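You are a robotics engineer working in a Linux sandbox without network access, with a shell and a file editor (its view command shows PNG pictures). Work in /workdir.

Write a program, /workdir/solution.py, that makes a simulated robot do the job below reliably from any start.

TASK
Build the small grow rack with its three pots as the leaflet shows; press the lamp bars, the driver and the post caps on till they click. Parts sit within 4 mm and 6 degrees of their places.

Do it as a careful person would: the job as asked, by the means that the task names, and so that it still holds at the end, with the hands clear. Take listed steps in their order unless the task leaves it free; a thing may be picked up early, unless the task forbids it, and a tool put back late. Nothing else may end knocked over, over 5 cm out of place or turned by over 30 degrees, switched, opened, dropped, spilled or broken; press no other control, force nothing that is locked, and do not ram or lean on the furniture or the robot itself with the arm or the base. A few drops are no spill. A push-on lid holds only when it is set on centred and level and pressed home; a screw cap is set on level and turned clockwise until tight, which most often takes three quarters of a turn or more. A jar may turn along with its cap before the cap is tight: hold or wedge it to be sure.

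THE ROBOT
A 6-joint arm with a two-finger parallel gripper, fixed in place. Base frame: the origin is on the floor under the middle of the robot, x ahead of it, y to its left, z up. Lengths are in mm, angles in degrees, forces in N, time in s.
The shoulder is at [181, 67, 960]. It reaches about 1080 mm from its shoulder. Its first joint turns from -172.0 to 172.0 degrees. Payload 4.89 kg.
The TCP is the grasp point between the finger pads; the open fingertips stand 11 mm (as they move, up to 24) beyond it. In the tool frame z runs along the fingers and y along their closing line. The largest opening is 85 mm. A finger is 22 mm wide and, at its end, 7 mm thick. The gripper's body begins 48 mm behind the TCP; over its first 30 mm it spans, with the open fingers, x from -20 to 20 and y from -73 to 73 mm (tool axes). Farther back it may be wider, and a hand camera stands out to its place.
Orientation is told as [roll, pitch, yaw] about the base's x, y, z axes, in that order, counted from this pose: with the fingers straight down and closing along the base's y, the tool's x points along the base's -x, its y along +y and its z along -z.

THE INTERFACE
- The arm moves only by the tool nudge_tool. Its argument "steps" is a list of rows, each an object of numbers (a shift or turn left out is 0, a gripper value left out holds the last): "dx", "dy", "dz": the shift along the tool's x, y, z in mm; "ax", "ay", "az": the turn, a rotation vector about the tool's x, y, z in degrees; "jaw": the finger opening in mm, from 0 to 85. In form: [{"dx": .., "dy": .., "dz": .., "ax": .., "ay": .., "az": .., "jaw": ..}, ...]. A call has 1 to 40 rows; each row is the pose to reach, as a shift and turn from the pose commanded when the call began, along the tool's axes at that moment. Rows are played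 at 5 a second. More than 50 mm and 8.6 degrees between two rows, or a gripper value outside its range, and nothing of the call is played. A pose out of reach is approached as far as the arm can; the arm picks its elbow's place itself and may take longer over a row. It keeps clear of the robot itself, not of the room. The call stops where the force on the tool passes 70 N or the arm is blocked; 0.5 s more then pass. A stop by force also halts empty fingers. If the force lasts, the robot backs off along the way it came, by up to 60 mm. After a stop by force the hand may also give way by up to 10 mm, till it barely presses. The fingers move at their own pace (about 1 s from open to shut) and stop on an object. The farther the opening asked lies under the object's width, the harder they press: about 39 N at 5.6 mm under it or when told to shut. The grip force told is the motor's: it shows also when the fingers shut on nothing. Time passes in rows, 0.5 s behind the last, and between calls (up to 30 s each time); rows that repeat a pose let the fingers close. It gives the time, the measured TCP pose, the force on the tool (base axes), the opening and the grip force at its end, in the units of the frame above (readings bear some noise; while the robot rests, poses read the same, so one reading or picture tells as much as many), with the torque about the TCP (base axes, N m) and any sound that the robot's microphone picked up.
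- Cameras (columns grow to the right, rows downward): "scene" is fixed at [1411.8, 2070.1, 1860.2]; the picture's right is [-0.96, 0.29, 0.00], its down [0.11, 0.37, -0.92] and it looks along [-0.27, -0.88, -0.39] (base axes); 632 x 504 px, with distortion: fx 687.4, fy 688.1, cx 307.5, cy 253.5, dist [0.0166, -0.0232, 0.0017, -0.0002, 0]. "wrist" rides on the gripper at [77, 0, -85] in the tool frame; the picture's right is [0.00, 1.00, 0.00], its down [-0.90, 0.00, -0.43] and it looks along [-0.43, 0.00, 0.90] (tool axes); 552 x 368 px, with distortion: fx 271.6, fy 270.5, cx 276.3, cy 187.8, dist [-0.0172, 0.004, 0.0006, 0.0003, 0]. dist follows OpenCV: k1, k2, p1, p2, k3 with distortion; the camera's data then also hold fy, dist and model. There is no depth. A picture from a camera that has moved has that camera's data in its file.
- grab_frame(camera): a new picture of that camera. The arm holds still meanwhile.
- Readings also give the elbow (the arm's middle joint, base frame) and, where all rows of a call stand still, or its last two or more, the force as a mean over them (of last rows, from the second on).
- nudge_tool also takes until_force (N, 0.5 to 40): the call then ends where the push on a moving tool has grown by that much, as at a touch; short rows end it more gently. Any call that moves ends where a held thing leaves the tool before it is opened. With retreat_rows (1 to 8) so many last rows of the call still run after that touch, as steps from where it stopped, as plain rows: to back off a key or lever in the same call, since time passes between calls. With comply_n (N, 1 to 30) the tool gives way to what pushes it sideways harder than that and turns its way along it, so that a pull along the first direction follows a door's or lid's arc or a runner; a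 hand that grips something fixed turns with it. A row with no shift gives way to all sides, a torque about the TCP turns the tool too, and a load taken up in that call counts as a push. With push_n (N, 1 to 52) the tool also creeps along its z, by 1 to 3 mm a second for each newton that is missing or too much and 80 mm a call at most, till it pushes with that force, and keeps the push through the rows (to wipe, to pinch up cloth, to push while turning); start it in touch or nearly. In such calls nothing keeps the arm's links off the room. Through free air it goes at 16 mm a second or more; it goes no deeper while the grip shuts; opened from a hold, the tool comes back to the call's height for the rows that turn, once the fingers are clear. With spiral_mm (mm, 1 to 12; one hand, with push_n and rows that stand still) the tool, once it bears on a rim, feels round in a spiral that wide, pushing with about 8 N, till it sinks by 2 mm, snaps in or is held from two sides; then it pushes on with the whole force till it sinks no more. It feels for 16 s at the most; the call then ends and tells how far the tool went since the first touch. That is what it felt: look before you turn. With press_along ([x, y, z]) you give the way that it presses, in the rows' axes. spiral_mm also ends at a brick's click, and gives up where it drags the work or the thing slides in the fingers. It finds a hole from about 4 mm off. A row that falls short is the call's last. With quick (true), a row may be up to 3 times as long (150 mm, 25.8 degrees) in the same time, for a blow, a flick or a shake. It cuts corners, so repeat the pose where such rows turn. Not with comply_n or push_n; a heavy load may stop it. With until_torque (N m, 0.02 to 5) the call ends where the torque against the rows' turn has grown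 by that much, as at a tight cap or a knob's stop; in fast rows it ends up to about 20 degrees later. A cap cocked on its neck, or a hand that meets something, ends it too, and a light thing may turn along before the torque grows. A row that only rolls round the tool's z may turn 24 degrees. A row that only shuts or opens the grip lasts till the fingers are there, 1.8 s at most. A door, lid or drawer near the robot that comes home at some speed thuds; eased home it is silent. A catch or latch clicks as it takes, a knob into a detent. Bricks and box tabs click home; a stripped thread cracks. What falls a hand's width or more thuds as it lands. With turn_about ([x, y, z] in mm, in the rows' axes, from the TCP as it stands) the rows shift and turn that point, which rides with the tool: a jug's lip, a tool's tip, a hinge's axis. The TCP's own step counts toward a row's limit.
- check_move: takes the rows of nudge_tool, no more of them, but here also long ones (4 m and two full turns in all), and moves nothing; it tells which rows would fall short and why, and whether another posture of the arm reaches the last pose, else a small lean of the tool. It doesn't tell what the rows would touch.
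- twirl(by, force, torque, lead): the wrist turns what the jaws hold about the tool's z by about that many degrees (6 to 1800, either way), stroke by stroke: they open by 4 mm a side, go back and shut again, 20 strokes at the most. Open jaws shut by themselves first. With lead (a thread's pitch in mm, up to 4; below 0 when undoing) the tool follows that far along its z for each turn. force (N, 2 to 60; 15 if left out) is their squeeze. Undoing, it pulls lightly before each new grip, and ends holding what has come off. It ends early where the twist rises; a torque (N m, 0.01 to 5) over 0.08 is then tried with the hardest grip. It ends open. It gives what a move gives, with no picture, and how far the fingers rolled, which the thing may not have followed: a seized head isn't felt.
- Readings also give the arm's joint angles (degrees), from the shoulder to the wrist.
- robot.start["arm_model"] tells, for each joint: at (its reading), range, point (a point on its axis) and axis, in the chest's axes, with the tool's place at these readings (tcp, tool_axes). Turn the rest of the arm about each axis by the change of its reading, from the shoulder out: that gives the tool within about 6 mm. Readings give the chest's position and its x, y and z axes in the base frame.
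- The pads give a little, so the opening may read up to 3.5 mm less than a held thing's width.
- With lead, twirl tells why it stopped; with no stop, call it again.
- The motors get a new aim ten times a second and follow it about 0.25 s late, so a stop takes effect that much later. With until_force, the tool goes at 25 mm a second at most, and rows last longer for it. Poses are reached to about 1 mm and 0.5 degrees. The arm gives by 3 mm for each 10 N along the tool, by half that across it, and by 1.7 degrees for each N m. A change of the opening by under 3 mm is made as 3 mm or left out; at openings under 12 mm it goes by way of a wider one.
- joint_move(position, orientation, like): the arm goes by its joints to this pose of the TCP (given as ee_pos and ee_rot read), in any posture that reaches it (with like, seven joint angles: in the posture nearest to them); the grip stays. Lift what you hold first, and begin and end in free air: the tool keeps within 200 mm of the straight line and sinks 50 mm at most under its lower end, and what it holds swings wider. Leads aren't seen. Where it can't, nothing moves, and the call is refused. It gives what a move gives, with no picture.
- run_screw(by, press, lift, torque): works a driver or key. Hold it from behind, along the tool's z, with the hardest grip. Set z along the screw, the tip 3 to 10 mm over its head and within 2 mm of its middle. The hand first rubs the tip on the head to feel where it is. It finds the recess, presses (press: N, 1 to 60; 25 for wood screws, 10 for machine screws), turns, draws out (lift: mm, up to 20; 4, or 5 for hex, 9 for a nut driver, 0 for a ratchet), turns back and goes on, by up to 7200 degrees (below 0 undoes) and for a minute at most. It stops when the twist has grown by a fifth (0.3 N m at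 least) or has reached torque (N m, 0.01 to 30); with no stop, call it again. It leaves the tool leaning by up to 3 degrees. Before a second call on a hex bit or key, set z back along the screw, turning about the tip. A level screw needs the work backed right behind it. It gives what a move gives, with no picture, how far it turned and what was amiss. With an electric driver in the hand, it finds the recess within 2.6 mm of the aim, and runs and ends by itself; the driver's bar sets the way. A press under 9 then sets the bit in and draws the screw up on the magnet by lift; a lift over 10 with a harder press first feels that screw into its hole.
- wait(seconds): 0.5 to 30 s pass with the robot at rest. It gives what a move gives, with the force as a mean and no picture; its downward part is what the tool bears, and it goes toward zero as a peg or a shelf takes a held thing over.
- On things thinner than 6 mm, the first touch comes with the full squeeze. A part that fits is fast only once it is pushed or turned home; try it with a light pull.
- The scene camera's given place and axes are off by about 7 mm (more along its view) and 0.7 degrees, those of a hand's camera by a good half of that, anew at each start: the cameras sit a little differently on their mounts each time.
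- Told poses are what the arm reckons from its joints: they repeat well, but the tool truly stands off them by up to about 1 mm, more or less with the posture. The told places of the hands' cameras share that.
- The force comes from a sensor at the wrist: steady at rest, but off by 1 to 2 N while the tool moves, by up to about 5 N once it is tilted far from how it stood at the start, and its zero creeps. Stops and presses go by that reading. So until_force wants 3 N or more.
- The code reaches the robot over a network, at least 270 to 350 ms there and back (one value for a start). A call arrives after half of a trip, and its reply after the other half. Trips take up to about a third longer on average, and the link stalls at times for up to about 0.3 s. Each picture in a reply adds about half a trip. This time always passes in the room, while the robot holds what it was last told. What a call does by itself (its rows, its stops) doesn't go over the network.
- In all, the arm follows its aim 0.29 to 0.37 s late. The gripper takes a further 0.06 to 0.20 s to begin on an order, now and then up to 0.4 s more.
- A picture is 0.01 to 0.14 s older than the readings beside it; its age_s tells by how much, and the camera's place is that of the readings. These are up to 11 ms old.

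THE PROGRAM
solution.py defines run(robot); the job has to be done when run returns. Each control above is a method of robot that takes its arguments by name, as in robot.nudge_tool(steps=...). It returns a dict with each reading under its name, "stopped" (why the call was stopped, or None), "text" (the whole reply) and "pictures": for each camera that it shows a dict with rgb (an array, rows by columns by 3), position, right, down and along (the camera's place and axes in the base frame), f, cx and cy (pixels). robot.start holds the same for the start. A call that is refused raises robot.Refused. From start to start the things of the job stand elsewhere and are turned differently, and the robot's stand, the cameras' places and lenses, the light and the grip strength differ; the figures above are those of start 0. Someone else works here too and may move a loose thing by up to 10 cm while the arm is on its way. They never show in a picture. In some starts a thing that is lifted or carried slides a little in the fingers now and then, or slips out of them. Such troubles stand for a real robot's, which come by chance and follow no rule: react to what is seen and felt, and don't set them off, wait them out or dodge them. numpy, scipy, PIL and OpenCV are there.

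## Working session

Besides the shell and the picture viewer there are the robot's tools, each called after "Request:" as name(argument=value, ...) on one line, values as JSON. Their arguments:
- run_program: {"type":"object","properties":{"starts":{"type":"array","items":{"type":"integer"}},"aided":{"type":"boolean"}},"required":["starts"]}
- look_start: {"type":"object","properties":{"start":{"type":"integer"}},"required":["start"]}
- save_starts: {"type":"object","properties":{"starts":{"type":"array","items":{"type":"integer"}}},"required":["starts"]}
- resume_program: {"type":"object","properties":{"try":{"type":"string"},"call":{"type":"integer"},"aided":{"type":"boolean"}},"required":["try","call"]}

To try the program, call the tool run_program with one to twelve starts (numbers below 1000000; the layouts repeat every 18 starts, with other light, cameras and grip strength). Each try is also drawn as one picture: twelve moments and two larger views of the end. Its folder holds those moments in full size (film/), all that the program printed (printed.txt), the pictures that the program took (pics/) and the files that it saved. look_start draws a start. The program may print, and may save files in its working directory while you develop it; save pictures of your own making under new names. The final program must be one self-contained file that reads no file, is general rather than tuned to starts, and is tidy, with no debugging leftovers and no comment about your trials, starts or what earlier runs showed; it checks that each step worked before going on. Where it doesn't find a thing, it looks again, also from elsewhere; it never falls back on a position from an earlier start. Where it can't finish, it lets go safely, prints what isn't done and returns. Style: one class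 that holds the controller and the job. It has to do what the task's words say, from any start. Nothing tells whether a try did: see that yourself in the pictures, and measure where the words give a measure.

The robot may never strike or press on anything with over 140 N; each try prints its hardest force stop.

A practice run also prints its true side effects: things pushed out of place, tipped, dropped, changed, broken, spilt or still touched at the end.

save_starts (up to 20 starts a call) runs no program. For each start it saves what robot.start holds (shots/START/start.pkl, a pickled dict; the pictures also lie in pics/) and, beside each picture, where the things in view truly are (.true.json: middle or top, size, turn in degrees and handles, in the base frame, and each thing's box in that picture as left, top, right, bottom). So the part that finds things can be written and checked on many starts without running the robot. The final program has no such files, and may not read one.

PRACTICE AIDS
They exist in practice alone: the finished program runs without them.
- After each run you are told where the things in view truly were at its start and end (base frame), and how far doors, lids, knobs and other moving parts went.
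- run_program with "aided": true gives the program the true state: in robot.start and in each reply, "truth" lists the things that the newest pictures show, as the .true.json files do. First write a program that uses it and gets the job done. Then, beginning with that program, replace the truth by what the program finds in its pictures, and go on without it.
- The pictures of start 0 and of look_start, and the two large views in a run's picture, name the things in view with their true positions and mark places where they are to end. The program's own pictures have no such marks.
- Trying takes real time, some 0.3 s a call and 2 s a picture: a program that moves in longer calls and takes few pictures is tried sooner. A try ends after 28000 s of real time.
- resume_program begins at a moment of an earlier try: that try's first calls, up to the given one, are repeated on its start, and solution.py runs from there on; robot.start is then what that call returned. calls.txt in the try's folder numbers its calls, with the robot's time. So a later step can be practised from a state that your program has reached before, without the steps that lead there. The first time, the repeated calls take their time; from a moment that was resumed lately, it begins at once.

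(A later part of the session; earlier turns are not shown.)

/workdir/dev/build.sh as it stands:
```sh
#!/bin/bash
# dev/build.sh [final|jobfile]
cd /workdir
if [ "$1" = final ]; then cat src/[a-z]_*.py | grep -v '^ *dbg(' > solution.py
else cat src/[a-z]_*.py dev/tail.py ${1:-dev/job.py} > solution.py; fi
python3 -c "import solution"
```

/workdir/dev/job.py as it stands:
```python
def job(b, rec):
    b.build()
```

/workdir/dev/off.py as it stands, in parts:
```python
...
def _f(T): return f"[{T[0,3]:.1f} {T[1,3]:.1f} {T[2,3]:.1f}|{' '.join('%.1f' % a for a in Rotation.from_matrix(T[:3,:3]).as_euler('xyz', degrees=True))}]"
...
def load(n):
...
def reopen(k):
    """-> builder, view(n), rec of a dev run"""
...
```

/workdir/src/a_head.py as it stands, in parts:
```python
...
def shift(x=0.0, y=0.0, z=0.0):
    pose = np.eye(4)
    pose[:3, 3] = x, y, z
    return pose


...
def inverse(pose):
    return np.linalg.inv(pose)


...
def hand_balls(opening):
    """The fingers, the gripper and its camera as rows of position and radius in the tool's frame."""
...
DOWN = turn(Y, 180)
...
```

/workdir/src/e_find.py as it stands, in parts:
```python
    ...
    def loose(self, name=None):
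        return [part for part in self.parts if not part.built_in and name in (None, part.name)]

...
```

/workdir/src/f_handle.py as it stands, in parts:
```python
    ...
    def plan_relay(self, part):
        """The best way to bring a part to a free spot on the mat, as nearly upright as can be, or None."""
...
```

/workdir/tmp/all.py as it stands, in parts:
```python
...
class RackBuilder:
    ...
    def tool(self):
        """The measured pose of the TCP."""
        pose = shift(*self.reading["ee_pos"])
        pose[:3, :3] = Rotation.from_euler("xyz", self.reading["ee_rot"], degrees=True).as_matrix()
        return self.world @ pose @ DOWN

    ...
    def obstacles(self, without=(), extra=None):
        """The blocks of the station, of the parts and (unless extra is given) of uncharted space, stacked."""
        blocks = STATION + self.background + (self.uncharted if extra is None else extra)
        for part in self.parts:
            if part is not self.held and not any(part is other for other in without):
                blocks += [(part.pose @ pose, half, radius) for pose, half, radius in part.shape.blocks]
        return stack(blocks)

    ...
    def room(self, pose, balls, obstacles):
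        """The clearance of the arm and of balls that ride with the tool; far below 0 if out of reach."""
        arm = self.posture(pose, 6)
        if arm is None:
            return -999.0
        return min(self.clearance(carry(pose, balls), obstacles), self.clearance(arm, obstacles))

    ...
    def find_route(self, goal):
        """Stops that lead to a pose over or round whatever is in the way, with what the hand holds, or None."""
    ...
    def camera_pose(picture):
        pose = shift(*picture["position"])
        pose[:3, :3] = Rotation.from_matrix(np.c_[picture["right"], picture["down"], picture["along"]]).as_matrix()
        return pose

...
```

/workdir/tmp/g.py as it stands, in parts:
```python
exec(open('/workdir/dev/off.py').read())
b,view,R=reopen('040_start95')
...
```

Request:
run_program(starts=[100,101,102,103,104,105])

```text
start 100: the program ran to its end; ended at 1282 s after 526 calls; force stops 0; side effects: none; picture: runs/049_start100/film.png
truly, at the start (base frame, mm): drip tray middle [447.0, -611.0, 758.0], turned 0.0 degrees; kale pot middle [587.0, -537.0, 780.0], turned -138.0 degrees; shiso pot middle [460.0, -410.0, 780.0], turned -135.0 degrees; radish pot middle [524.0, -452.0, 780.0], turned -150.0 degrees; chrome post middle [817.0, -60.0, 835.0], turned -135.0 degrees; tapered collar middle [457.0, -304.0, 758.0], turned -144.0 degrees; chrome post middle [863.0, -106.0, 835.0], turned -135.0 degrees; tapered collar middle [525.0, -366.0, 758.0], turned -135.0 degrees; chrome post middle [909.0, -152.0, 835.0], turned -135.0 degrees; tapered collar middle [361.0, -429.0, 758.0], turned 158.0 degrees; chrome post middle [955.0, -198.0, 835.0], turned -135.0 degrees; tapered collar middle [587.0,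 -412.0, 758.0], turned -47.0 degrees; lamp frame middle [1029.0, -1.0, 760.0], turned -153.0 degrees; lamp bar middle [665.0, -212.0, 763.0], turned -135.0 degrees; lamp bar middle [725.0, -71.0, 760.0], turned 52.0 degrees; clip-on driver middle [665.0, -515.0, 762.0], turned -41.0 degrees
truly, at the end (base frame, mm): drip tray middle [756.0, -304.0, 782.0], turned 45.0 degrees; kale pot middle [807.0, -253.0, 808.0], turned -135.0 degrees; shiso pot middle [755.0, -305.0, 808.0], turned -46.0 degrees; radish pot middle [704.0, -356.0, 808.0], turned -45.0 degrees; chrome post middle [808.0, -165.0, 841.0], turned -135.0 degrees; chrome post middle [617.0, -356.0, 841.0], turned -135.0 degrees; tapered collar middle [617.0, -356.0, 901.0], turned -132.0 degrees; chrome post middle [896.0, -253.0, 841.0], turned -135.0 degrees; tapered collar middle [808.0, -165.0, 901.0], turned 158.0 degrees; chrome post middle [705.0, -444.0, 841.0], turned -135.0 degrees; lamp frame middle [757.0, -304.0, 906.0], turned -135.0 degrees; lamp bar middle [782.0, -329.0, 920.0], turned -135.0 degrees; lamp bar middle [731.0, -278.0, 920.0], turned -135.0 degrees; clip-on driver middle [757.0, -304.0, 926.0], turned -135.0 degrees; post cap middle [896.0, -253.0, 926.0], turned 89.0 degrees; post cap middle [617.0, -356.0, 926.0], turned -135.0 degrees
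Trying again: the collar has been moved.
The rack is built.

start 101: the program ran to its end; ended at 1495 s after 627 calls; force stops 0; side effects: none; picture: runs/049_start101/film.png
truly, at the start (base frame, mm): drip tray middle [448.0, -653.0, 756.0], turned 111.0 degrees; kale pot middle [622.0, -573.0, 780.0], turned -138.0 degrees; shiso pot middle [495.0, -446.0, 780.0], turned -135.0 degrees; radish pot middle [546.0, -506.0, 780.0], turned -89.0 degrees; chrome post middle [852.0, -96.0, 835.0], turned -135.0 degrees; tapered collar middle [489.0, -349.0, 758.0], turned -77.0 degrees; chrome post middle [898.0, -142.0, 835.0], turned -135.0 degrees; tapered collar middle [582.0, -369.0, 758.0], turned 27.0 degrees; chrome post middle [944.0, -188.0, 835.0], turned -135.0 degrees; tapered collar middle [602.0, -444.0, 758.0], turned -135.0 degrees; chrome post middle [990.0, -234.0, 835.0], turned -135.0 degrees; tapered collar middle [645.0, -487.0, 758.0], turned -135.0 degrees; lamp frame middle [1059.0, -4.0, 760.0], turned -118.0 degrees; lamp bar middle [700.0, -248.0, 763.0], turned -135.0 degrees; lamp bar middle [634.0, -157.0, 748.0], turned 44.0 degrees; clip-on driver middle [693.0, -538.0, 762.0], turned -45.0 degrees
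truly, at the end (base frame, mm): drip tray middle [793.0, -339.0, 782.0], turned -135.0 degrees; kale pot middle [845.0, -287.0, 808.0], turned -135.0 degrees; shiso pot middle [794.0, -338.0, 808.0], turned 135.0 degrees; radish pot middle [740.0, -390.0, 808.0], turned -135.0 degrees; chrome post middle [844.0, -200.0, 841.0], turned -135.0 degrees; tapered collar middle [844.0, -200.0, 902.0], turned -81.0 degrees; chrome post middle [653.0, -391.0, 841.0], turned -135.0 degrees; chrome post middle [931.0, -288.0, 841.0], turned -135.0 degrees; tapered collar middle [653.0, -391.0, 901.0], turned -122.0 degrees; chrome post middle [740.0, -479.0, 841.0], turned -164.0 degrees; lamp frame middle [792.0, -340.0, 906.0], turned 45.0 degrees; lamp bar middle [818.0, -365.0, 920.0], turned -135.0 degrees; lamp bar middle [767.0, -315.0, 920.0], turned 45.0 degrees; clip-on driver middle [792.0, -340.0, 926.0], turned -134.0 degrees; post cap middle [653.0, -391.0, 926.0], turned 81.0 degrees; post cap middle [931.0, -288.0, 926.0], turned -124.0 degrees
Trying again: stopped in row 7: the held thing left the tool.
Trying again: stopped in row 5: the held thing left the tool.
The rack is built.

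start 102: the program ran to its end; ended at 1427 s after 589 calls; force stops 0; side effects: none; picture: runs/049_start102/film.png
truly, at the start (base frame, mm): drip tray middle [382.0, -403.0, 758.0], turned -45.0 degrees; kale pot middle [535.0, -421.0, 780.0], turned 88.0 degrees; shiso pot middle [358.0, -222.0, 780.0], turned -46.0 degrees; radish pot middle [453.0, -332.0, 780.0], turned -132.0 degrees; chrome post middle [746.0, 81.0, 835.0], turned -135.0 degrees; tapered collar middle [390.0, -168.0, 758.0], turned 124.0 degrees; chrome post middle [792.0, 35.0, 835.0], turned -135.0 degrees; tapered collar middle [454.0, -225.0, 758.0], turned -135.0 degrees; chrome post middle [838.0, -11.0, 835.0], turned -135.0 degrees; tapered collar middle [496.0, -267.0, 758.0], turned -135.0 degrees; chrome post middle [884.0, -57.0, 835.0], turned -135.0 degrees; tapered collar middle [539.0, -322.0, 758.0], turned -64.0 degrees; lamp frame middle [906.0, 187.0, 760.0], turned 157.0 degrees; lamp bar middle [594.0, -71.0, 763.0], turned -135.0 degrees; lamp bar middle [555.0, -32.0, 763.0], turned -135.0 degrees; clip-on driver middle [587.0, -361.0, 762.0], turned -45.0 degrees
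truly, at the end (base frame, mm): drip tray middle [687.0, -162.0, 782.0], turned 45.0 degrees; kale pot middle [739.0, -110.0, 808.0], turned 45.0 degrees; shiso pot middle [687.0, -162.0, 808.0], turned -135.0 degrees; radish pot middle [635.0, -214.0, 808.0], turned 135.0 degrees; chrome post middle [738.0, -23.0, 841.0], turned -135.0 degrees; tapered collar middle [738.0, -24.0, 901.0], turned 123.0 degrees; chrome post middle [547.0, -214.0, 841.0], turned -135.0 degrees; chrome post middle [825.0, -111.0, 841.0], turned -135.0 degrees; tapered collar middle [547.0, -214.0, 901.0], turned -119.0 degrees; chrome post middle [634.0, -302.0, 841.0], turned -135.0 degrees; lamp frame middle [686.0, -163.0, 906.0], turned -135.0 degrees; lamp bar middle [711.0, -188.0, 920.0], turned 45.0 degrees; lamp bar middle [660.0, -137.0, 920.0], turned -135.0 degrees; clip-on driver middle [686.0, -163.0, 926.0], turned -135.0 degrees; post cap middle [634.0, -302.0, 926.0], turned -169.0 degrees; post cap middle [825.0, -111.0, 926.0], turned 131.0 degrees
Trying again: stopped in row 8: the held thing left the tool.
Trying again: stopped in row 5: the held thing left the tool.
The rack is built.

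start 103: the program ran to its end; ended at 1328 s after 543 calls; force stops 0; side effects: none; picture: runs/049_start103/film.png
truly, at the start (base frame, mm): drip tray middle [346.0, -580.0, 758.0], turned -45.0 degrees; kale pot middle [481.0, -573.0, 780.0], turned -138.0 degrees; shiso pot middle [353.0, -446.0, 780.0], turned -135.0 degrees; radish pot middle [417.0, -509.0, 780.0], turned -132.0 degrees; chrome post middle [711.0, -96.0, 835.0], turned -135.0 degrees; tapered collar middle [365.0, -342.0, 758.0], turned -124.0 degrees; chrome post middle [757.0, -142.0, 835.0], turned -135.0 degrees; tapered collar middle [464.0, -370.0, 758.0], turned -35.0 degrees; chrome post middle [803.0, -188.0, 835.0], turned -135.0 degrees; tapered collar middle [461.0, -444.0, 758.0], turned -135.0 degrees; chrome post middle [848.0, -234.0, 835.0], turned -135.0 degrees; tapered collar middle [503.0, -487.0, 758.0], turned -135.0 degrees; lamp frame middle [909.0, -52.0, 760.0], turned 148.0 degrees; lamp bar middle [559.0, -248.0, 763.0], turned -135.0 degrees; lamp bar middle [520.0, -209.0, 763.0], turned -135.0 degrees; clip-on driver middle [551.0, -538.0, 762.0], turned -45.0 degrees
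truly, at the end (base frame, mm): drip tray middle [651.0, -340.0, 782.0], turned 45.0 degrees; kale pot middle [703.0, -288.0, 808.0], turned -135.0 degrees; shiso pot middle [651.0, -340.0, 808.0], turned -45.0 degrees; radish pot middle [599.0, -391.0, 808.0], turned -45.0 degrees; chrome post middle [702.0, -200.0, 841.0], turned -135.0 degrees; tapered collar middle [703.0, -200.0, 901.0], turned -124.0 degrees; chrome post middle [511.0, -391.0, 841.0], turned -135.0 degrees; tapered collar middle [511.0, -391.0, 901.0], turned -49.0 degrees; chrome post middle [790.0, -288.0, 841.0], turned -136.0 degrees; chrome post middle [599.0, -479.0, 841.0], turned -135.0 degrees; lamp frame middle [651.0, -339.0, 906.0], turned 45.0 degrees; lamp bar middle [676.0, -364.0, 920.0], turned -135.0 degrees; lamp bar middle [625.0, -313.0, 920.0], turned 45.0 degrees; clip-on driver middle [651.0, -339.0, 926.0], turned -135.0 degrees; post cap middle [599.0, -479.0, 926.0], turned 116.0 degrees; post cap middle [790.0, -288.0, 926.0], turned 42.0 degrees
Trying again: the tray has been moved.
The rack is built.

start 104: the program ran to its end; ended at 2037 s after 825 calls; force stops 0; side effects: none; picture: runs/049_start104/film.png
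truly, at the start (base frame, mm): drip tray middle [372.0, -638.0, 757.0], turned -114.0 degrees; kale pot middle [516.0, -537.0, 780.0], turned -138.0 degrees; shiso pot middle [378.0, -436.0, 780.0], turned 112.0 degrees; radish pot middle [472.0, -474.0, 780.0], turned -26.0 degrees; chrome post middle [746.0, -60.0, 835.0], turned -135.0 degrees; tapered collar middle [299.0, -384.0, 758.0], turned -15.0 degrees; chrome post middle [792.0, -106.0, 835.0], turned -135.0 degrees; tapered collar middle [454.0, -366.0, 758.0], turned -135.0 degrees; chrome post middle [838.0, -152.0, 835.0], turned -135.0 degrees; tapered collar middle [495.0, -396.0, 758.0], turned 58.0 degrees; chrome post middle [884.0, -198.0, 835.0], turned -135.0 degrees; tapered collar middle [539.0, -451.0, 758.0], turned -135.0 degrees; lamp frame middle [928.0, 62.0, 760.0], turned 51.0 degrees; lamp bar middle [594.0, -212.0, 763.0], turned -135.0 degrees; lamp bar middle [572.0, -182.0, 763.0], turned -135.0 degrees; clip-on driver middle [587.0, -502.0, 762.0], turned -45.0 degrees
truly, at the end (base frame, mm): drip tray middle [687.0, -303.0, 782.0], turned 45.0 degrees; kale pot middle [739.0, -251.0, 808.0], turned -135.0 degrees; shiso pot middle [687.0, -302.0, 808.0], turned -136.0 degrees; radish pot middle [634.0, -354.0, 808.0], turned 45.0 degrees; chrome post middle [738.0, -165.0, 841.0], turned -134.0 degrees; tapered collar middle [737.0, -164.0, 901.0], turned -14.0 degrees; chrome post middle [547.0, -355.0, 841.0], turned -134.0 degrees; chrome post middle [825.0, -253.0, 841.0], turned -135.0 degrees; tapered collar middle [546.0, -355.0, 901.0], turned 29.0 degrees; chrome post middle [634.0, -443.0, 841.0], turned -134.0 degrees; lamp frame middle [685.0, -303.0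, 906.0], turned 45.0 degrees; lamp bar middle [711.0, -329.0, 920.0], turned -135.0 degrees; lamp bar middle [660.0, -278.0, 920.0], turned 45.0 degrees; clip-on driver middle [685.0, -303.0, 926.0], turned -135.0 degrees; post cap middle [546.0, -355.0, 926.0], turned -170.0 degrees; post cap middle [738.0, -165.0, 926.0], turned -149.0 degrees
Trying again: the fingers met something on their way to the bar.
Trying again: the bar can't be taken.
Trying again: no free way for the arm.
Trying again: no free way for the arm.
Trying again: no free way for the arm.
The rack is built.

start 105: the program ran to its end; ended at 1286 s after 538 calls; force stops 0; side effects: none; picture: runs/049_start105/film.png
truly, at the start (base frame, mm): drip tray middle [331.0, -659.0, 757.0], turned -98.0 degrees; kale pot middle [481.0, -573.0, 780.0], turned -138.0 degrees; shiso pot middle [313.0, -383.0, 780.0], turned 61.0 degrees; radish pot middle [417.0, -509.0, 780.0], turned -132.0 degrees; chrome post middle [711.0, -95.0, 835.0], turned -135.0 degrees; tapered collar middle [363.0, -299.0, 756.0], turned -34.0 degrees; chrome post middle [757.0, -141.0, 835.0], turned -135.0 degrees; tapered collar middle [414.0, -359.0, 758.0], turned 79.0 degrees; chrome post middle [803.0, -187.0, 835.0], turned -135.0 degrees; tapered collar middle [370.0, -433.0, 758.0], turned -9.0 degrees; chrome post middle [849.0, -233.0, 835.0], turned -135.0 degrees; tapered collar middle [327.0, -468.0, 758.0], turned 178.0 degrees; lamp frame middle [882.0, -22.0, 760.0], turned 162.0 degrees; lamp bar middle [546.0, -252.0, 763.0], turned 51.0 degrees; lamp bar middle [520.0, -209.0, 763.0], turned -135.0 degrees; clip-on driver middle [483.0, -459.0, 762.0], turned -76.0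 degrees
truly, at the end (base frame, mm): drip tray middle [652.0, -339.0, 782.0], turned 45.0 degrees; kale pot middle [703.0, -287.0, 808.0], turned -135.0 degrees; shiso pot middle [651.0, -338.0, 808.0], turned 135.0 degrees; radish pot middle [599.0, -390.0, 808.0], turned -45.0 degrees; chrome post middle [702.0, -200.0, 841.0], turned -135.0 degrees; chrome post middle [511.0, -391.0, 841.0], turned -135.0 degrees; chrome post middle [790.0, -288.0, 841.0], turned -135.0 degrees; tapered collar middle [511.0, -391.0, 901.0], turned -7.0 degrees; chrome post middle [599.0, -479.0, 841.0], turned -135.0 degrees; tapered collar middle [702.0, -200.0, 901.0], turned 178.0 degrees; lamp frame middle [650.0, -340.0, 906.0], turned -135.0 degrees; lamp bar middle [676.0, -365.0, 920.0], turned -135.0 degrees; lamp bar middle [625.0, -314.0, 920.0], turned 45.0 degrees; clip-on driver middle [650.0, -340.0, 926.0], turned -135.0 degrees; post cap middle [599.0, -479.0, 926.0], turned 94.0 degrees; post cap middle [790.0, -288.0, 926.0], turned 42.0 degrees
The rack is built.
```

View /workdir/runs/049_start104/film.png

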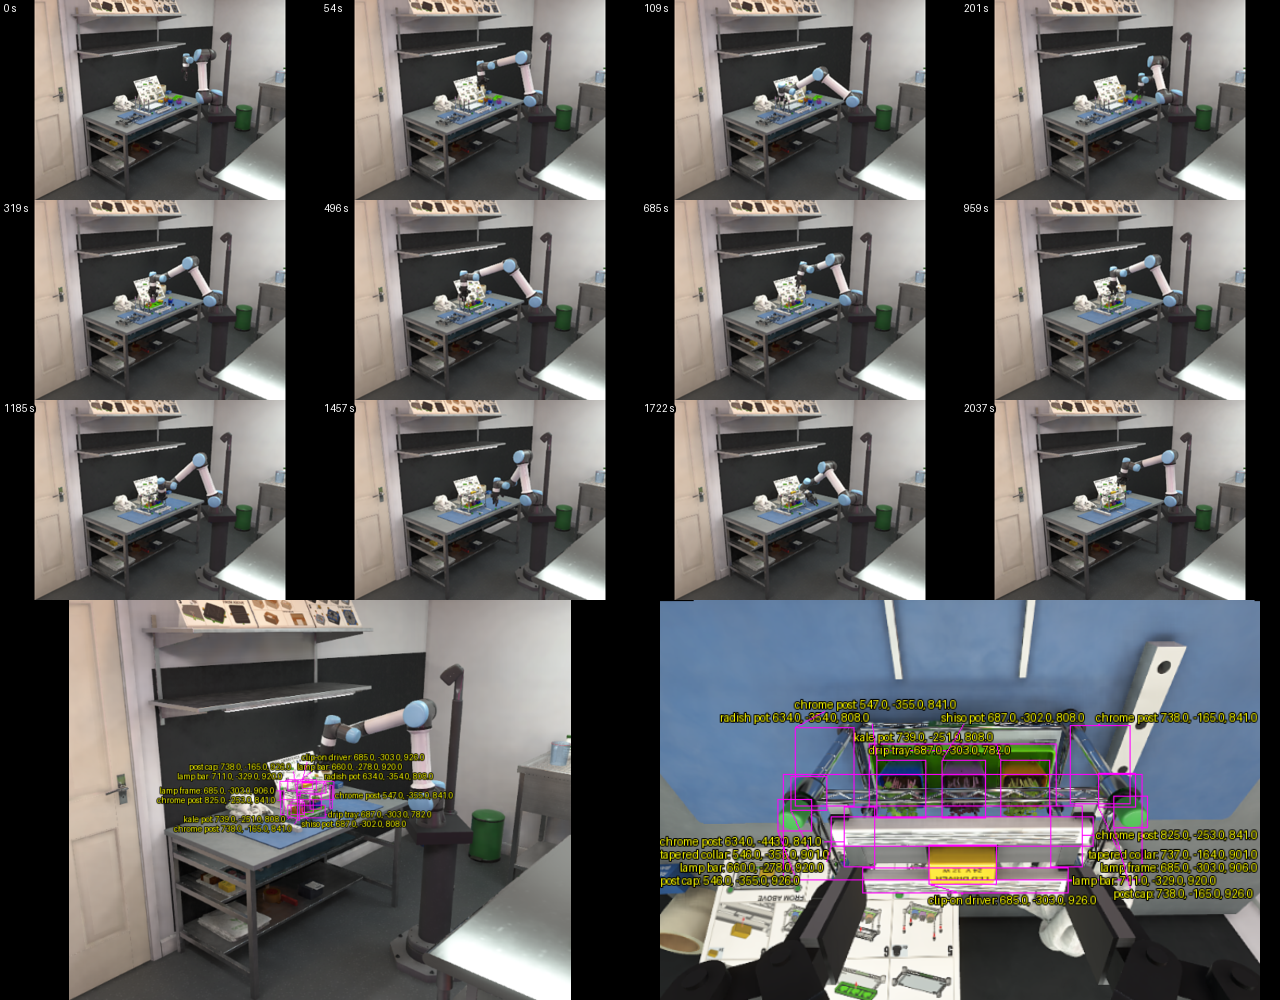

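```bash
cd /workdir; ls runs/049_start104 runs/049_start104/film; cp solution.py final_049.py; head -c 600 runs/049_start104/calls.txt
```

```text
runs/049_start104:
calls.txt
film
film.png
pics
printed.txt
solution.py

runs/049_start104/film:
00_0s.png
01_54s.png
02_109s.png
03_201s.png
04_319s.png
05_496s.png
06_685s.png
07_959s.png
08_1185s.png
09_1457s.png
10_1722s.png
11_2037s.png
1 3.5 s nudge_tool
2 3.9 s grab_frame
3 5.9 s nudge_tool
4 6.2 s grab_frame
5 8.3 s nudge_tool
6 8.6 s grab_frame
7 11.4 s nudge_tool
8 11.7 s grab_frame
9 15.6 s nudge_tool
10 15.9 s grab_frame
11 19.1 s nudge_tool
12 19.4 s grab_frame
13 23.0 s nudge_tool
14 23.3 s grab_frame
15 26.8 s nudge_tool
16 27.1 s grab_frame
17 30.9 s nudge_tool
18 31.2 s grab_frame
19 33.8 s nudge_tool
20 35.3 s nudge_tool
21 41.1 s nudge_tool
22 42.6 s nudge_tool
23 46.0 s nudge_tool
24 48.5 s nudge_tool
25 48.9 s grab_frame
26 51.2 s nudge_tool
27 51.4 s grab_frame
28 53.7 s nudge_tool
29 54.0 s grab_frame
30 58.
```

```bash
cd /workdir; dev/build.sh
```

```text
(no output)
```

Request:
run_program(starts=[104])

```text
start 104: the program ran to its end; ended at 1498 s after 614 calls; force stops 0; side effects: none; picture: runs/050_start104/film.png
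truly, at the start (base frame, mm): drip tray middle [372.0, -638.0, 757.0], turned -114.0 degrees; kale pot middle [516.0, -537.0, 780.0], turned -138.0 degrees; shiso pot middle [378.0, -436.0, 780.0], turned 112.0 degrees; radish pot middle [472.0, -474.0, 780.0], turned -26.0 degrees; chrome post middle [746.0, -60.0, 835.0], turned -135.0 degrees; tapered collar middle [299.0, -384.0, 758.0], turned -15.0 degrees; chrome post middle [792.0, -106.0, 835.0], turned -135.0 degrees; tapered collar middle [454.0, -366.0, 758.0], turned -135.0 degrees; chrome post middle [838.0, -152.0, 835.0], turned -135.0 degrees; tapered collar middle [495.0, -396.0, 758.0], turned 58.0 degrees; chrome post middle [884.0, -198.0, 835.0], turned -135.0 degrees; tapered collar middle [539.0, -451.0, 758.0], turned -135.0 degrees; lamp frame middle [928.0, 62.0, 760.0], turned 51.0 degrees; lamp bar middle [594.0, -212.0, 763.0], turned -135.0 degrees; lamp bar middle [572.0, -182.0, 763.0], turned -135.0 degrees; clip-on driver middle [587.0, -502.0, 762.0], turned -45.0 degrees
truly, at the end (base frame, mm): drip tray middle [687.0, -304.0, 782.0], turned 45.0 degrees; kale pot middle [739.0, -253.0, 808.0], turned -135.0 degrees; shiso pot middle [687.0, -304.0, 808.0], turned -135.0 degrees; radish pot middle [635.0, -356.0, 808.0], turned 45.0 degrees; chrome post middle [738.0, -165.0, 841.0], turned -135.0 degrees; tapered collar middle [738.0, -164.0, 901.0], turned -17.0 degrees; chrome post middle [546.0, -355.0, 841.0], turned -135.0 degrees; chrome post middle [825.0, -253.0, 841.0], turned -135.0 degrees; tapered collar middle [546.0, -355.0, 901.0], turned 30.0 degrees; chrome post middle [634.0, -443.0, 841.0], turned -134.0 degrees; lamp frame middle [686.0, -304.0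, 906.0], turned 45.0 degrees; lamp bar middle [711.0, -329.0, 920.0], turned -135.0 degrees; lamp bar middle [660.0, -278.0, 920.0], turned 45.0 degrees; clip-on driver middle [686.0, -304.0, 926.0], turned -135.0 degrees; post cap middle [546.0, -355.0, 926.0], turned 111.0 degrees; post cap middle [825.0, -253.0, 926.0], turned -166.0 degrees
The rack is built.
```

```bash
cd /workdir; ls runs/049_start104/pics | wc -l; ls runs/049_start104/pics | head -4; cat dev/off.py; grep -n "=====\|PLAN" runs/050_start104/log.txt | sed -n '26,40p'; python3 - <<'E'
import json,glob
print(open(sorted(glob.glob('/workdir/runs/049_start104/pics/*.json'))[5]).read()[:700])
E
```

```text
564
000_scene.json
000_scene.png
000_wrist.json
000_wrist.png
import sys,glob,pickle,time
sys.path.insert(0,'/workdir/dev')
import geo
src=''.join(open(f).read() for f in sorted(glob.glob('/workdir/src/[a-y]_*.py')))
exec(compile(src,'/workdir/tmp/all.py','exec')); open('/workdir/tmp/all.py','w').write(src)
def _f(T): return f"[{T[0,3]:.1f} {T[1,3]:.1f} {T[2,3]:.1f}|{' '.join('%.1f' % a for a in Rotation.from_matrix(T[:3,:3]).as_euler('xyz', degrees=True))}]"
def fmt(*a): return ' '.join(_f(x) if isinstance(x, np.ndarray) and x.shape == (4, 4) else str(np.round(x, 2)) if isinstance(x, (np.ndarray, float,np.floating)) else str(x) for x in a)
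VERB=[0]
def dbg(*a):
    if VERB[0]: print(fmt(*a))
NM={'drip tray':'tray','tapered collar':'collar','lamp frame':'frame','lamp bar':'bar','clip-on driver':'driver','chrome post':'post','post cap':'cap'}
def load(n):
    d=pickle.load(open(f'/workdir/data/s{n}.pkl','rb')); st=pickle.load(open(f'/workdir/shots/{n}/start.pkl','rb'))
    b=RackBuilder(SimpleNamespace(start=st))
    vs=[b.make_view(s['pic'],85) for s in d]
    for v,s in zip(vs,d): v.name=s['name']
    b.balance_colours(vs[:4])
    o=d[4]['o']; c=o+(-215*geo.U+130*geo.V); W=shift(c[0],c[1],748)@turn(Z,-135)
    b.world=inverse(W); b.finger_margin=7
    for v in vs: b.develop(v)
    b.fit_mount(vs[5:8]+vs[9:13],0.2); b.fit_mount(vs[5:8]+vs[9:13],0.2)
    for v in vs: b.develop(v)
    tr={}
    for t in d[4]['all']+[t for s in d for t in (s['truth'] or [])]:
        tr[(t['name'],tuple(t['centre']))]=t
    truth=[SimpleNamespace(name=NM.get(t['name'],t['name']),c=apply(b.world,t['centre']),yaw=(t['yaw']+135+180)%360-180,tilt=t['tilt'],z=np.array(t['foot_top_z'])-748) for t in tr.values()]
    b.uncharted=[]
    return b,vs,truth
def mosaic(b,vs,z,area=(-560,560,-300,260),cell=1.0,img=None):
    acc=0;w=0
    for v in vs:
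        im,ok=b.from_above(v,v.rgb if img is None else img(v),area,z,cell)
        x,y=np.meshgrid(np.arange(area[0],area[1],cell),np.arange(area[2],area[3],cell))
        k=ok/(1+((x-v.pose[0,3])**2+(y-v.pose[1,3])**2)/100**2)**4
        acc=acc+im.reshape(*k.shape,-1)*k[...,None]; w=w+k[...,None]
    return np.clip(acc/(w+1e-12),0,255).astype(np.uint8)[::-1,:,::-1]
def overlay(b,v,items,scale=2):
    im=cv2.resize(np.clip(v.rgb,0,255).astype(np.uint8)[:,:,::-1],None,fx=scale,fy=scale,interpolation=cv2.INTER_CUBIC).copy()
    for shape,pose in items:
        pts=b.outline(v,pose,shape)[0]
        for p in (b.project(v,apply(pose,pts))+.5)*scale-.5:
            if abs(p).max()<5000: cv2.circle(im,tuple(np.round(p).astype(int)),1 if scale>1 else 0,(0,0,255),-1)
    return im
def crop(b,v,items,centre,half,size=300):
    c=b.project(v,np.array(centre,float)); r=half*v.lens[0,0]/np.linalg.norm(v.pose[:3,3]-centre); s=size/2/r
    M=np.array([[s,0,size/2-s*c[0]],[0,s,size/2-s*c[1]]])
    im=cv2.warpAffine(np.clip((v.rgb/255)**.75*255,0,255).astype(np.uint8)[:,:,::-1].copy(),M,(size,size),flags=cv2.INTER_CUBIC)
    for shape,pose in items:
        for p in b.project(v,apply(pose,b.outline(v,pose,shape)[0]))@M[:,:2].T+M[:,2]:
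            if abs(p).max()<5000: cv2.circle(im,tuple(np.round(p).astype(int)),1,(0,0,255),-1)
    return im
import json
def run_dir(k):
    return sorted(glob.glob(f'/workdir/runs/{k}*' if '_' in str(k) or str(k).isdigit() else k))[-1]
def reopen(k):
    """-> builder, view(n), rec of a dev run"""
    d=run_dir(k); R=pickle.load(open(d+'/rec.pkl','rb')); st=pickle.load(open('/workdir/shots/0/start.pkl','rb'))
    b=RackBuilder(SimpleNamespace(start=st)); b.mount=R['mount']; b.links=R['links']; b.world=R['world']; b.finger_margin=7
    b.background=R['background']; b.uncharted=[]; cache={}
    def view(n,state=False):
        op,W,b.mount_error,b.gain,parts,held=R['views'][n]; b.world=W
        b.parts=[SimpleNamespace(name=a,shape=SHAPES[a],pose=p,built_in=c,grip=None) for a,p,c in parts]
        if n not in cache:
            f=sorted(glob.glob(d+'/pics/*_wrist.json'),key=lambda f:int(f.split('/')[-1].split('_')[0]))[1+sorted(R['views']).index(n)]
            p=json.load(open(f)); p['rgb']=cv2.imread(f[:-4]+'png')[:,:,::-1].copy()
            cache[n]=b.make_view(p,op); cache[n].n=n; cache[n].held=held
        return cache[n]
    return b,view,R
import re
def surveys(k):
    """[(pic numbers, line no)] of each survey of a dev run"""
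    out=[];cur=[]
    for i,l in enumerate(open(run_dir(k)+'/log.txt').read().splitlines()):
        m=re.match(r'  #(\d+) pic',l)
        if m: cur.append(int(m[1]))
        elif l.startswith('parts'): out.append(cur); cur=[]
        elif l.startswith(('TROUBLE','CHECK','DOWN','PUT','INSPECT')): cur=[]
    return out
496:===== frame [0.6 -1.1 145.5|0.0 0.0 0.1]
506:PLAN 2.68 [-0.0 0.0 25.6|180.0 0.0 180.0] [-429.4 -90.6 -0.7|-0.0 -0.0 6.4] [0.6 -1.1 145.5|0.0 0.0 0.1] 53 53
531:===== bar [0.1 35.1 163.9|-0.0 0.0 -0.1]
541:PLAN 7.13 [-3.3 0.0 32.7|180.0 8.0 180.0] [0.8 -130.1 7.6|0.0 0.0 0.0] [0.1 35.1 163.9|-0.0 0.0 -0.1] 26 36
564:===== bar [0.0 -36.9 163.9|-0.0 0.0 -0.1]
575:PLAN 1.54 [-0.0 0.0 26.9|180.0 0.0 180.0] [-5.0 -167.0 6.9|0.0 0.0 0.2] [0.0 -36.9 163.9|0.0 -0.0 179.9] 36 36
598:===== driver [0.1 -0.9 163.9|-0.0 0.0 -0.1]
609:PLAN 4.09 [-0.0 -2.6 28.1|-180.0 8.0 -90.0] [209.4 71.7 0.1|0.0 0.0 90.1] [0.1 -0.9 163.9|-0.0 0.0 -0.1] 76 76
632:===== cap [135.1 61.0 169.3|-0.0 0.0 -0.1]
652:PLAN 9.48 [20.4 0.0 26.3|180.0 -55.0 180.0] [165.3 -122.7 9.7|51.3 -86.9 68.1] [200.0 -130.0 0.0|0.0 0.0 75.0] 35.6 35.6
680:PLAN 1.93 [-0.0 0.0 27.0|180.0 0.0 180.0] [199.1 -130.7 -0.1|-0.0 0.0 88.1] [135.1 61.0 169.3|0.0 0.0 89.9] 35.6 35.6
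703:===== cap [135.0 -63.0 169.3|-0.0 0.0 -0.1]
714:PLAN 1.41 [-0.0 0.0 27.0|180.0 0.0 180.0] [128.3 -218.3 0.1|-0.0 -0.0 89.3] [135.0 -63.0 169.3|0.0 0.0 89.9] 35.6 35.6
735:===== cap [-134.9 61.3 169.4|-0.0 0.0 -0.1]
746:PLAN 1.88 [-0.0 0.0 27.0|180.0 0.0 180.0] [-154.1 -125.8 0.0|0.0 -0.0 121.2] [-134.9 61.3 169.4|0.0 0.0 89.9] 35.6 35.6
{"position": [614.0, -228.7, 1005.8], "right": [0.7085, 0.7057, 0.0001], "down": [0.6395, -0.6422, 0.4226], "along": [0.2983, -0.2993, -0.9063], "f": 271.6, "cx": 276.3, "cy": 187.8, "fy": 270.5, "dist": [-0.0172, 0.004, 0.0006, 0.0003, 0], "model": "radial", "age_s": 0.036}
```

```bash
cd /workdir; export OMP_NUM_THREADS=1 OPENBLAS_NUM_THREADS=1; cat > tmp/l104.py <<'E'
exec(open('/workdir/dev/off.py').read())
b,view,R=reopen('050_start104')
d='/workdir/runs/049_start104'
calls=[l.split() for l in open(d+'/calls.txt')]
grabs=[(int(c[0]),float(c[1])) for c in calls if c[3]=='grab_frame']
fs=sorted(glob.glob(d+'/pics/*_wrist.json'),key=lambda f:int(f.split('/')[-1].split('_')[0]))[1:]
last=None
for (n,t),f in zip(grabs,fs):
    p=json.load(open(f)); tool=b.world@b.camera_pose(p)@inverse(b.mount)
    if 900<t<1720: print(n,t,f.split('/')[-1][:3],_f(tool@DOWN).replace('.0 ',' '),end=' ;\n' if n%2 else ' ; ')
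E
python3 tmp/l104.py | sed 's/\.[0-9]//g' | head -80
```

```text
381 906 430 [320 -100 66|-0 0 90] ;
388 919 437 [275 -131 171|0 -4 34] ; 390 924 439 [364 -130 171|0 -4 144] ; 392 927 441 [309 -68 133|0 25 109] ; 395 936 444 [318 -99 56|0 -0 0] ;
399 943 448 [319 -99 44|0 -0 0] ;
401 949 450 [-0 -1 231|0 0 0] ;
408 967 458 [-43 -32 316|0 -4 34] ; 410 971 460 [45 -31 317|-0 -4 145] ; 412 976 462 [-25 -153 152|0 -4 34] ; 414 981 464 [34 -152 152|-0 -4 144] ; 416 985 466 [-22 -150 119|-0 25 -145] ; 419 997 469 [0 -130 56|-0 -0 0] ;
426 1011 477 [421 -136 246|0 7 90] ; 428 1014 479 [209 -136 247|0 7 89] ; 430 1017 481 [-0 -136 248|0 7 89] ; 432 1021 483 [-51 -131 192|0 -22 164] ; 434 1026 485 [-419 -135 248|0 7 90] ; 436 1030 487 [-133 -64 286|0 -4 159] ; 438 1045 489 [-28 -151 145|-0 -4 35] ; 440 1050 491 [31 -150 145|-0 -4 144] ; 442 1054 493 [-25 -148 113|-0 25 -145] ; 444 1062 495 [-27 -180 149|-0 -4 34] ; 446 1067 498 [32 -181 149|-0 -4 144] ; 448 1071 500 [-30 -162 117|0 25 -174] ; 452 1080 504 [419 -137 248|0 7 89] ; 454 1083 506 [210 -136 248|0 7 89] ; 456 1085 508 [-0 -136 248|0 7 89] ; 458 1090 510 [-51 -132 191|-0 -22 165] ; 460 1095 512 [-419 -136 248|0 7 89] ; 462 1099 514 [-133 -64 286|-0 -4 160] ; 464 1112 516 [-27 -152 146|-0 -4 35] ; 466 1117 518 [32 -151 146|-0 -4 144] ; 468 1121 521 [-24 -149 114|-0 25 -145] ; 475 1138 528 [420 -137 247|0 7 89] ;
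477 1141 530 [209 -137 248|0 7 89] ;
479 1143 532 [0 -136 248|-0 7 89] ;
481 1148 534 [-50 -132 191|-0 -22 165] ;
483 1153 536 [-419 -136 248|-0 7 90] ;
485 1157 538 [-133 -64 285|0 -4 160] ;
487 1171 540 [-26 -153 150|0 -4 35] ;
489 1176 542 [33 -152 150|0 -4 145] ;
491 1180 544 [-23 -150 118|0 25 -145] ;
498 1197 552 [420 -137 248|0 7 90] ; 500 1199 554 [210 -136 248|0 7 90] ; 502 1202 556 [-0 -137 247|0 7 90] ; 504 1207 558 [-51 -132 191|-0 -22 164] ; 506 1212 560 [-419 -136 248|0 7 90] ; 508 1215 562 [-133 -64 286|0 -4 159] ; 510 1230 564 [-28 -152 146|-0 -4 34] ; 512 1235 566 [32 -151 146|0 -4 144] ; 514 1239 568 [-25 -149 114|0 25 -144] ; 521 1256 576 [420 -138 247|0 7 89] ;
523 1258 578 [210 -137 247|0 7 89] ;
525 1261 580 [-0 -136 248|0 7 89] ;
527 1265 582 [-51 -132 191|-0 -22 165] ;
529 1270 584 [-420 -135 247|-0 7 90] ;
531 1274 586 [-132 -63 285|0 -4 159] ;
533 1289 588 [-24 -153 153|-0 -4 34] ;
535 1294 590 [35 -152 153|-0 -4 144] ;
537 1298 592 [-21 -150 121|0 25 -145] ;
540 1310 595 [-0 -130 57|-0 -0 -0] ; 545 1317 601 [0 -130 62|-0 -0 -0] ;
547 1322 603 [-0 33 231|-0 -0 -0] ;
556 1343 612 [-30 -180 144|-0 -4 34] ; 558 1348 614 [30 -180 143|0 -4 144] ; 560 1351 616 [-33 -161 112|-0 25 -175] ; 563 1357 619 [-0 -159 56|-0 0 179] ;
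567 1363 623 [0 -158 53|-0 0 179] ;
569 1373 625 [-0 -37 221|0 0 0] ;
578 1395 635 [216 81 78|0 5 64] ; 580 1401 637 [212 72 79|0 -4 144] ; 582 1408 639 [238 90 61|-0 25 34] ; 585 1416 642 [216 72 57|-0 -8 -179] ;
589 1423 646 [212 71 47|-0 -8 -179] ;
591 1430 648 [-0 -4 222|0 -8 90] ;
600 1451 657 [134 -213 58|0 -4 35] ; 602 1456 659 [120 -212 58|0 -4 144] ; 604 1459 662 [102 -196 44|0 25 140] ; 607 1466 665 [127 -218 50|-0 -0 87] ;
611 1472 669 [127 -219 46|-0 -0 87] ;
613 1477 671 [135 60 231|0 -0 90] ;
621 1496 679 [217 -237 80|-0 -4 34] ;
623 1501 681 [216 -227 54|-0 -4 144] ;
625 1504 683 [212 -202 39|-0 25 110] ;
627 1512 685 [222 -227 53|-0 -19 -90] ;
629 1517 687 [218 -232 53|-0 -19 -1] ;
631 1522 689 [223 -237 53|-0 -19 89] ;
633 1526 691 [228 -231 53|-0 -19 178] ;
636 1555 695 [225 -235 46|3 0 87] ; 640 1562 699 [224 -236 40|3 0 87] ; 642 1564 701 [231 -195 58|3 0 87] ; 649 1578 708 [236 -185 61|-0 -4 34] ;
651 1583 710 [223 -185 60|0 -4 144] ;
653 1586 712 [227 -158 46|0 25 95] ;
655 1594 714 [228 -186 60|-0 -19 -91] ;
657 1599 716 [224 -191 61|0 -19 -2] ;
659 1604 718 [229 -196 61|-0 -19 88] ;
661 1609 720 [233 -190 60|-0 -19 178] ;
664 1639 724 [227 -195 54|-1 0 87] ; 668 1646 728 [228 -195 48|-1 0 87] ; 670 1648 730 [228 -165 57|-1 0 87] ; 677 1661 737 [236 -155 60|-0 -4 34] ;
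679 1666 739 [223 -155 60|0 -4 144] ;
681 1670 741 [227 -128 46|-0 25 95] ;
683 1678 743 [228 -155 60|0 -19 -77] ;
685 1683 745 [224 -160 60|-0 -19 -2] ;
687 1688 747 [229 -166 61|-0 -19 87] ;
689 1693 749 [233 -160 60|0 -19 177] ;
692 1704 752 [228 -190 45|1 -35 85] ; 696 1710 756 [229 -178 49|1 -35 85] ; 698 1715 758 [229 -141 57|0 54 90] ; 
```

```bash
cd /workdir; python3 - <<'E'
import cv2,numpy as np
d='/workdir/runs/049_start104/pics/'
ims=[cv2.imread(f'{d}{n}_wrist.png') for n in (462,469,489,495,595,601)]
cv2.imwrite('tmp/a.png',np.vstack([np.hstack(ims[:3]),np.hstack(ims[3:])]))
E
sed -n '531,548p' runs/050_start104/log.txt | cut -c1-220; sed -n '419,425p;449,451p;468,474p' runs/049_start104/calls.txt | tr '\n' ';'
```

```text
===== bar [0.1 35.1 163.9|-0.0 0.0 -0.1]
  #376 t908.5 n17  [-28.1 -150.9 146.2|-0.1 -4.3 35.1] w 85.3 g 0.2 F [0.6 0.6 1.1]
  #377 pic
  #378 t913.3 n17  [31.6 -151.2 146.0|-0.2 -4.7 144.9] w 85.3 g 0.0 F [-0.1  0.3  0.5]
  #379 pic
  #380 t917.4 n14  [-25.1 -148.8 113.9|-0.1 25.7 -145.1] w 85.3 g 0.1 F [1.  0.1 0.7]
  #381 pic
candidates [0.8 -129.9 7.7|1.1 0.2 0.0] 0.98 [0.8 -124.4 21.7|85.7 0.2 0.0] 0.48
ORIENT [0.8 -130.1 7.6|0.0 0.0 0.0] 0.98 0.14 1.0 [0.8 -124.4 21.6|85.4 0.2 0.0] 0.67 0.57 0.57 [0.9 -130.2 23.4|-178.3 0.2 0.1] 0.96 -0.75 0.84 [0.8 -140.4 22.9|-94.6 0.2 0.0] 0.67 0.57 0.57
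INSPECT bar [0.8 -130.1 7.6|0.0 0.0 0.0]
PLAN 7.13 [-3.3 0.0 32.7|180.0 8.0 180.0] [0.8 -130.1 7.6|0.0 0.0 0.0] [0.1 35.1 163.9|-0.0 0.0 -0.1] 26 36
  #382 t922.6 n2  [-25.0 -148.8 113.9|-0.1 25.6 -145.1] w 25.9 g 0.1 F [0.6 0.3 0.5]
  #383 t930.1 n33  [-4.9 -130.1 59.1|-0.0 -8.2 -0.2] w 25.9 g 0.0 F [0.1 0.1 0.8]
  #384 pic
HOVER bar [0.8 -130.1 7.6|0.0 0.0 0.0] [0.7 -129.5 7.6|0.0 0.0 -0.1] 0.97
  #385 t932.5 n5 {'until_force': 6} [-2.7 -129.2 40.4|-0.0 -8.2 -0.1] w 25.9 g 0.0 F [0.4 0.6 0.6]
  #386 t934.2 n2  [-2.7 -129.2 40.6|-0.0 -8.2 -0.1] w 20.2 g 43.1 F [0.8 0.3 0.7]
  #387 t935.9 n4  [-2.5 -129.7 60.6|-0.0 -8.2 -0.1] w 20.2 g 43.2 F [ 0.7  0.  -0.8]
419 997.8 s grab_frame;420 999.8 s nudge_tool;421 1001.2 s nudge_tool;422 1002.7 s nudge_tool;423 1005.9 s nudge_tool;424 1009.5 s nudge_tool;425 1011.6 s nudge_tool;449 1074.5 s nudge_tool;450 1075.8 s nudge_tool;451 1080.3 s nudge_tool;468 1121.8 s grab_frame;469 1126.2 s nudge_tool;470 1127.7 s nudge_tool;471 1129.3 s nudge_tool;472 1130.6 s nudge_tool;473 1135.9 s nudge_tool;474 1138.4 s nudge_tool;
```

View /workdir/tmp/a.png

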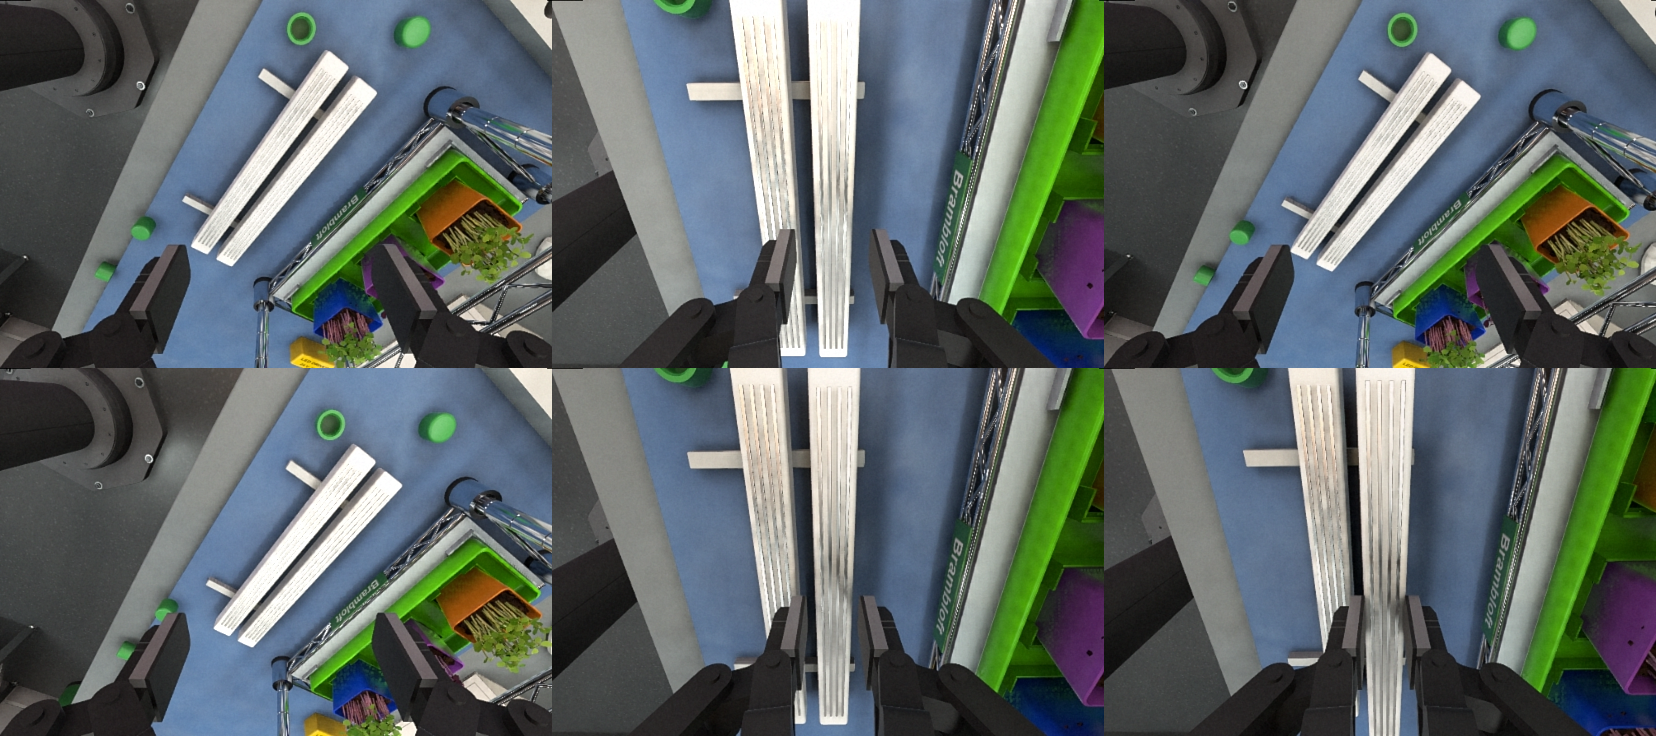

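```bash
cd /workdir; export OMP_NUM_THREADS=1 OPENBLAS_NUM_THREADS=1; cat > tmp/p104.py <<'E'
exec(open('/workdir/dev/off.py').read())
b,view,R=reopen('050_start104')
v=view(381)
bars=b.loose('bar')
for p in b.parts:
    if not p.built_in: print(p.name,_f(p.pose))
a,c=sorted(bars,key=lambda p:-p.pose[1,3])
goal=shift(0.1,35.1,163.9)
b.reading=dict(b.reading); b.reading['width']=85
b.commanded=inverse(b.world)@v.tool
for y2 in (-159,-158.5,-157,-155):
  a.pose=shift(0.8,-130.1,7.6); c.pose=shift(0,y2,7)
  for att in range(1,8):
    b.strictness=1.06-0.06*att
    for part in (a,c):
        takes=b.takes(part.shape,part.pose,part.shape.grips,b.obstacles([part]))
        plan=b.plan(part,takes,[goal],31); kind='direct'
        if not plan: plan=b.plan_relay(part); kind='relay'
        if plan:
            b.reading['width']=plan.opening
            hover=plan.start@plan.grip.pose@shift(z=-plan.grip.hover)
            print(y2,att,part is a,kind,round(plan.total,1),_f(plan.start@plan.grip.pose@DOWN),plan.opening,'room',round(b.room(hover,hand_balls(plan.opening),b.obstacles()),1),b.find_route(hover) is not None)
            break
    else: print(y2,att,'none')
E
time python3 tmp/p104.py
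```

```text
bar [2.0 -130.1 9.3|2.0 -0.6 0.2]
bar [-3.7 -167.3 10.5|0.7 -0.2 0.3]
driver [197.2 56.3 29.4|62.5 89.0 62.0]
cap [-154.3 -125.5 -0.1|1.3 2.6 0.1]
cap [223.8 -223.4 2.5|88.6 0.8 2.6]
cap [127.8 -217.0 -0.3|2.5 2.2 -0.1]
cap [166.0 -121.9 9.7|64.2 -89.9 55.8]
-159 1 none
-159 2 none
-159 3 none
-159 4 none
-159 5 none
-159 6 True direct 9.6 [-2.5 -130.1 40.3|0.0 8.0 180.0] 26 room 5.3 True
-159 7 True direct 9.6 [-2.5 -130.1 40.3|0.0 8.0 180.0] 26 room 5.3 True
-158.5 1 none
-158.5 2 none
-158.5 3 none
-158.5 4 none
-158.5 5 none
-158.5 6 none
-158.5 7 True direct 9.8 [-2.5 -130.1 40.3|0.0 8.0 180.0] 26 room 5.3 True
-157 1 none
-157 2 none
-157 3 none
-157 4 none
-157 5 none
-157 6 none
-157 7 none
-155 1 none
-155 2 none
-155 3 none
-155 4 none
-155 5 none
-155 6 none
-155 7 none
real	0m9.120s
user	0m9.022s
sys	0m0.056s
```

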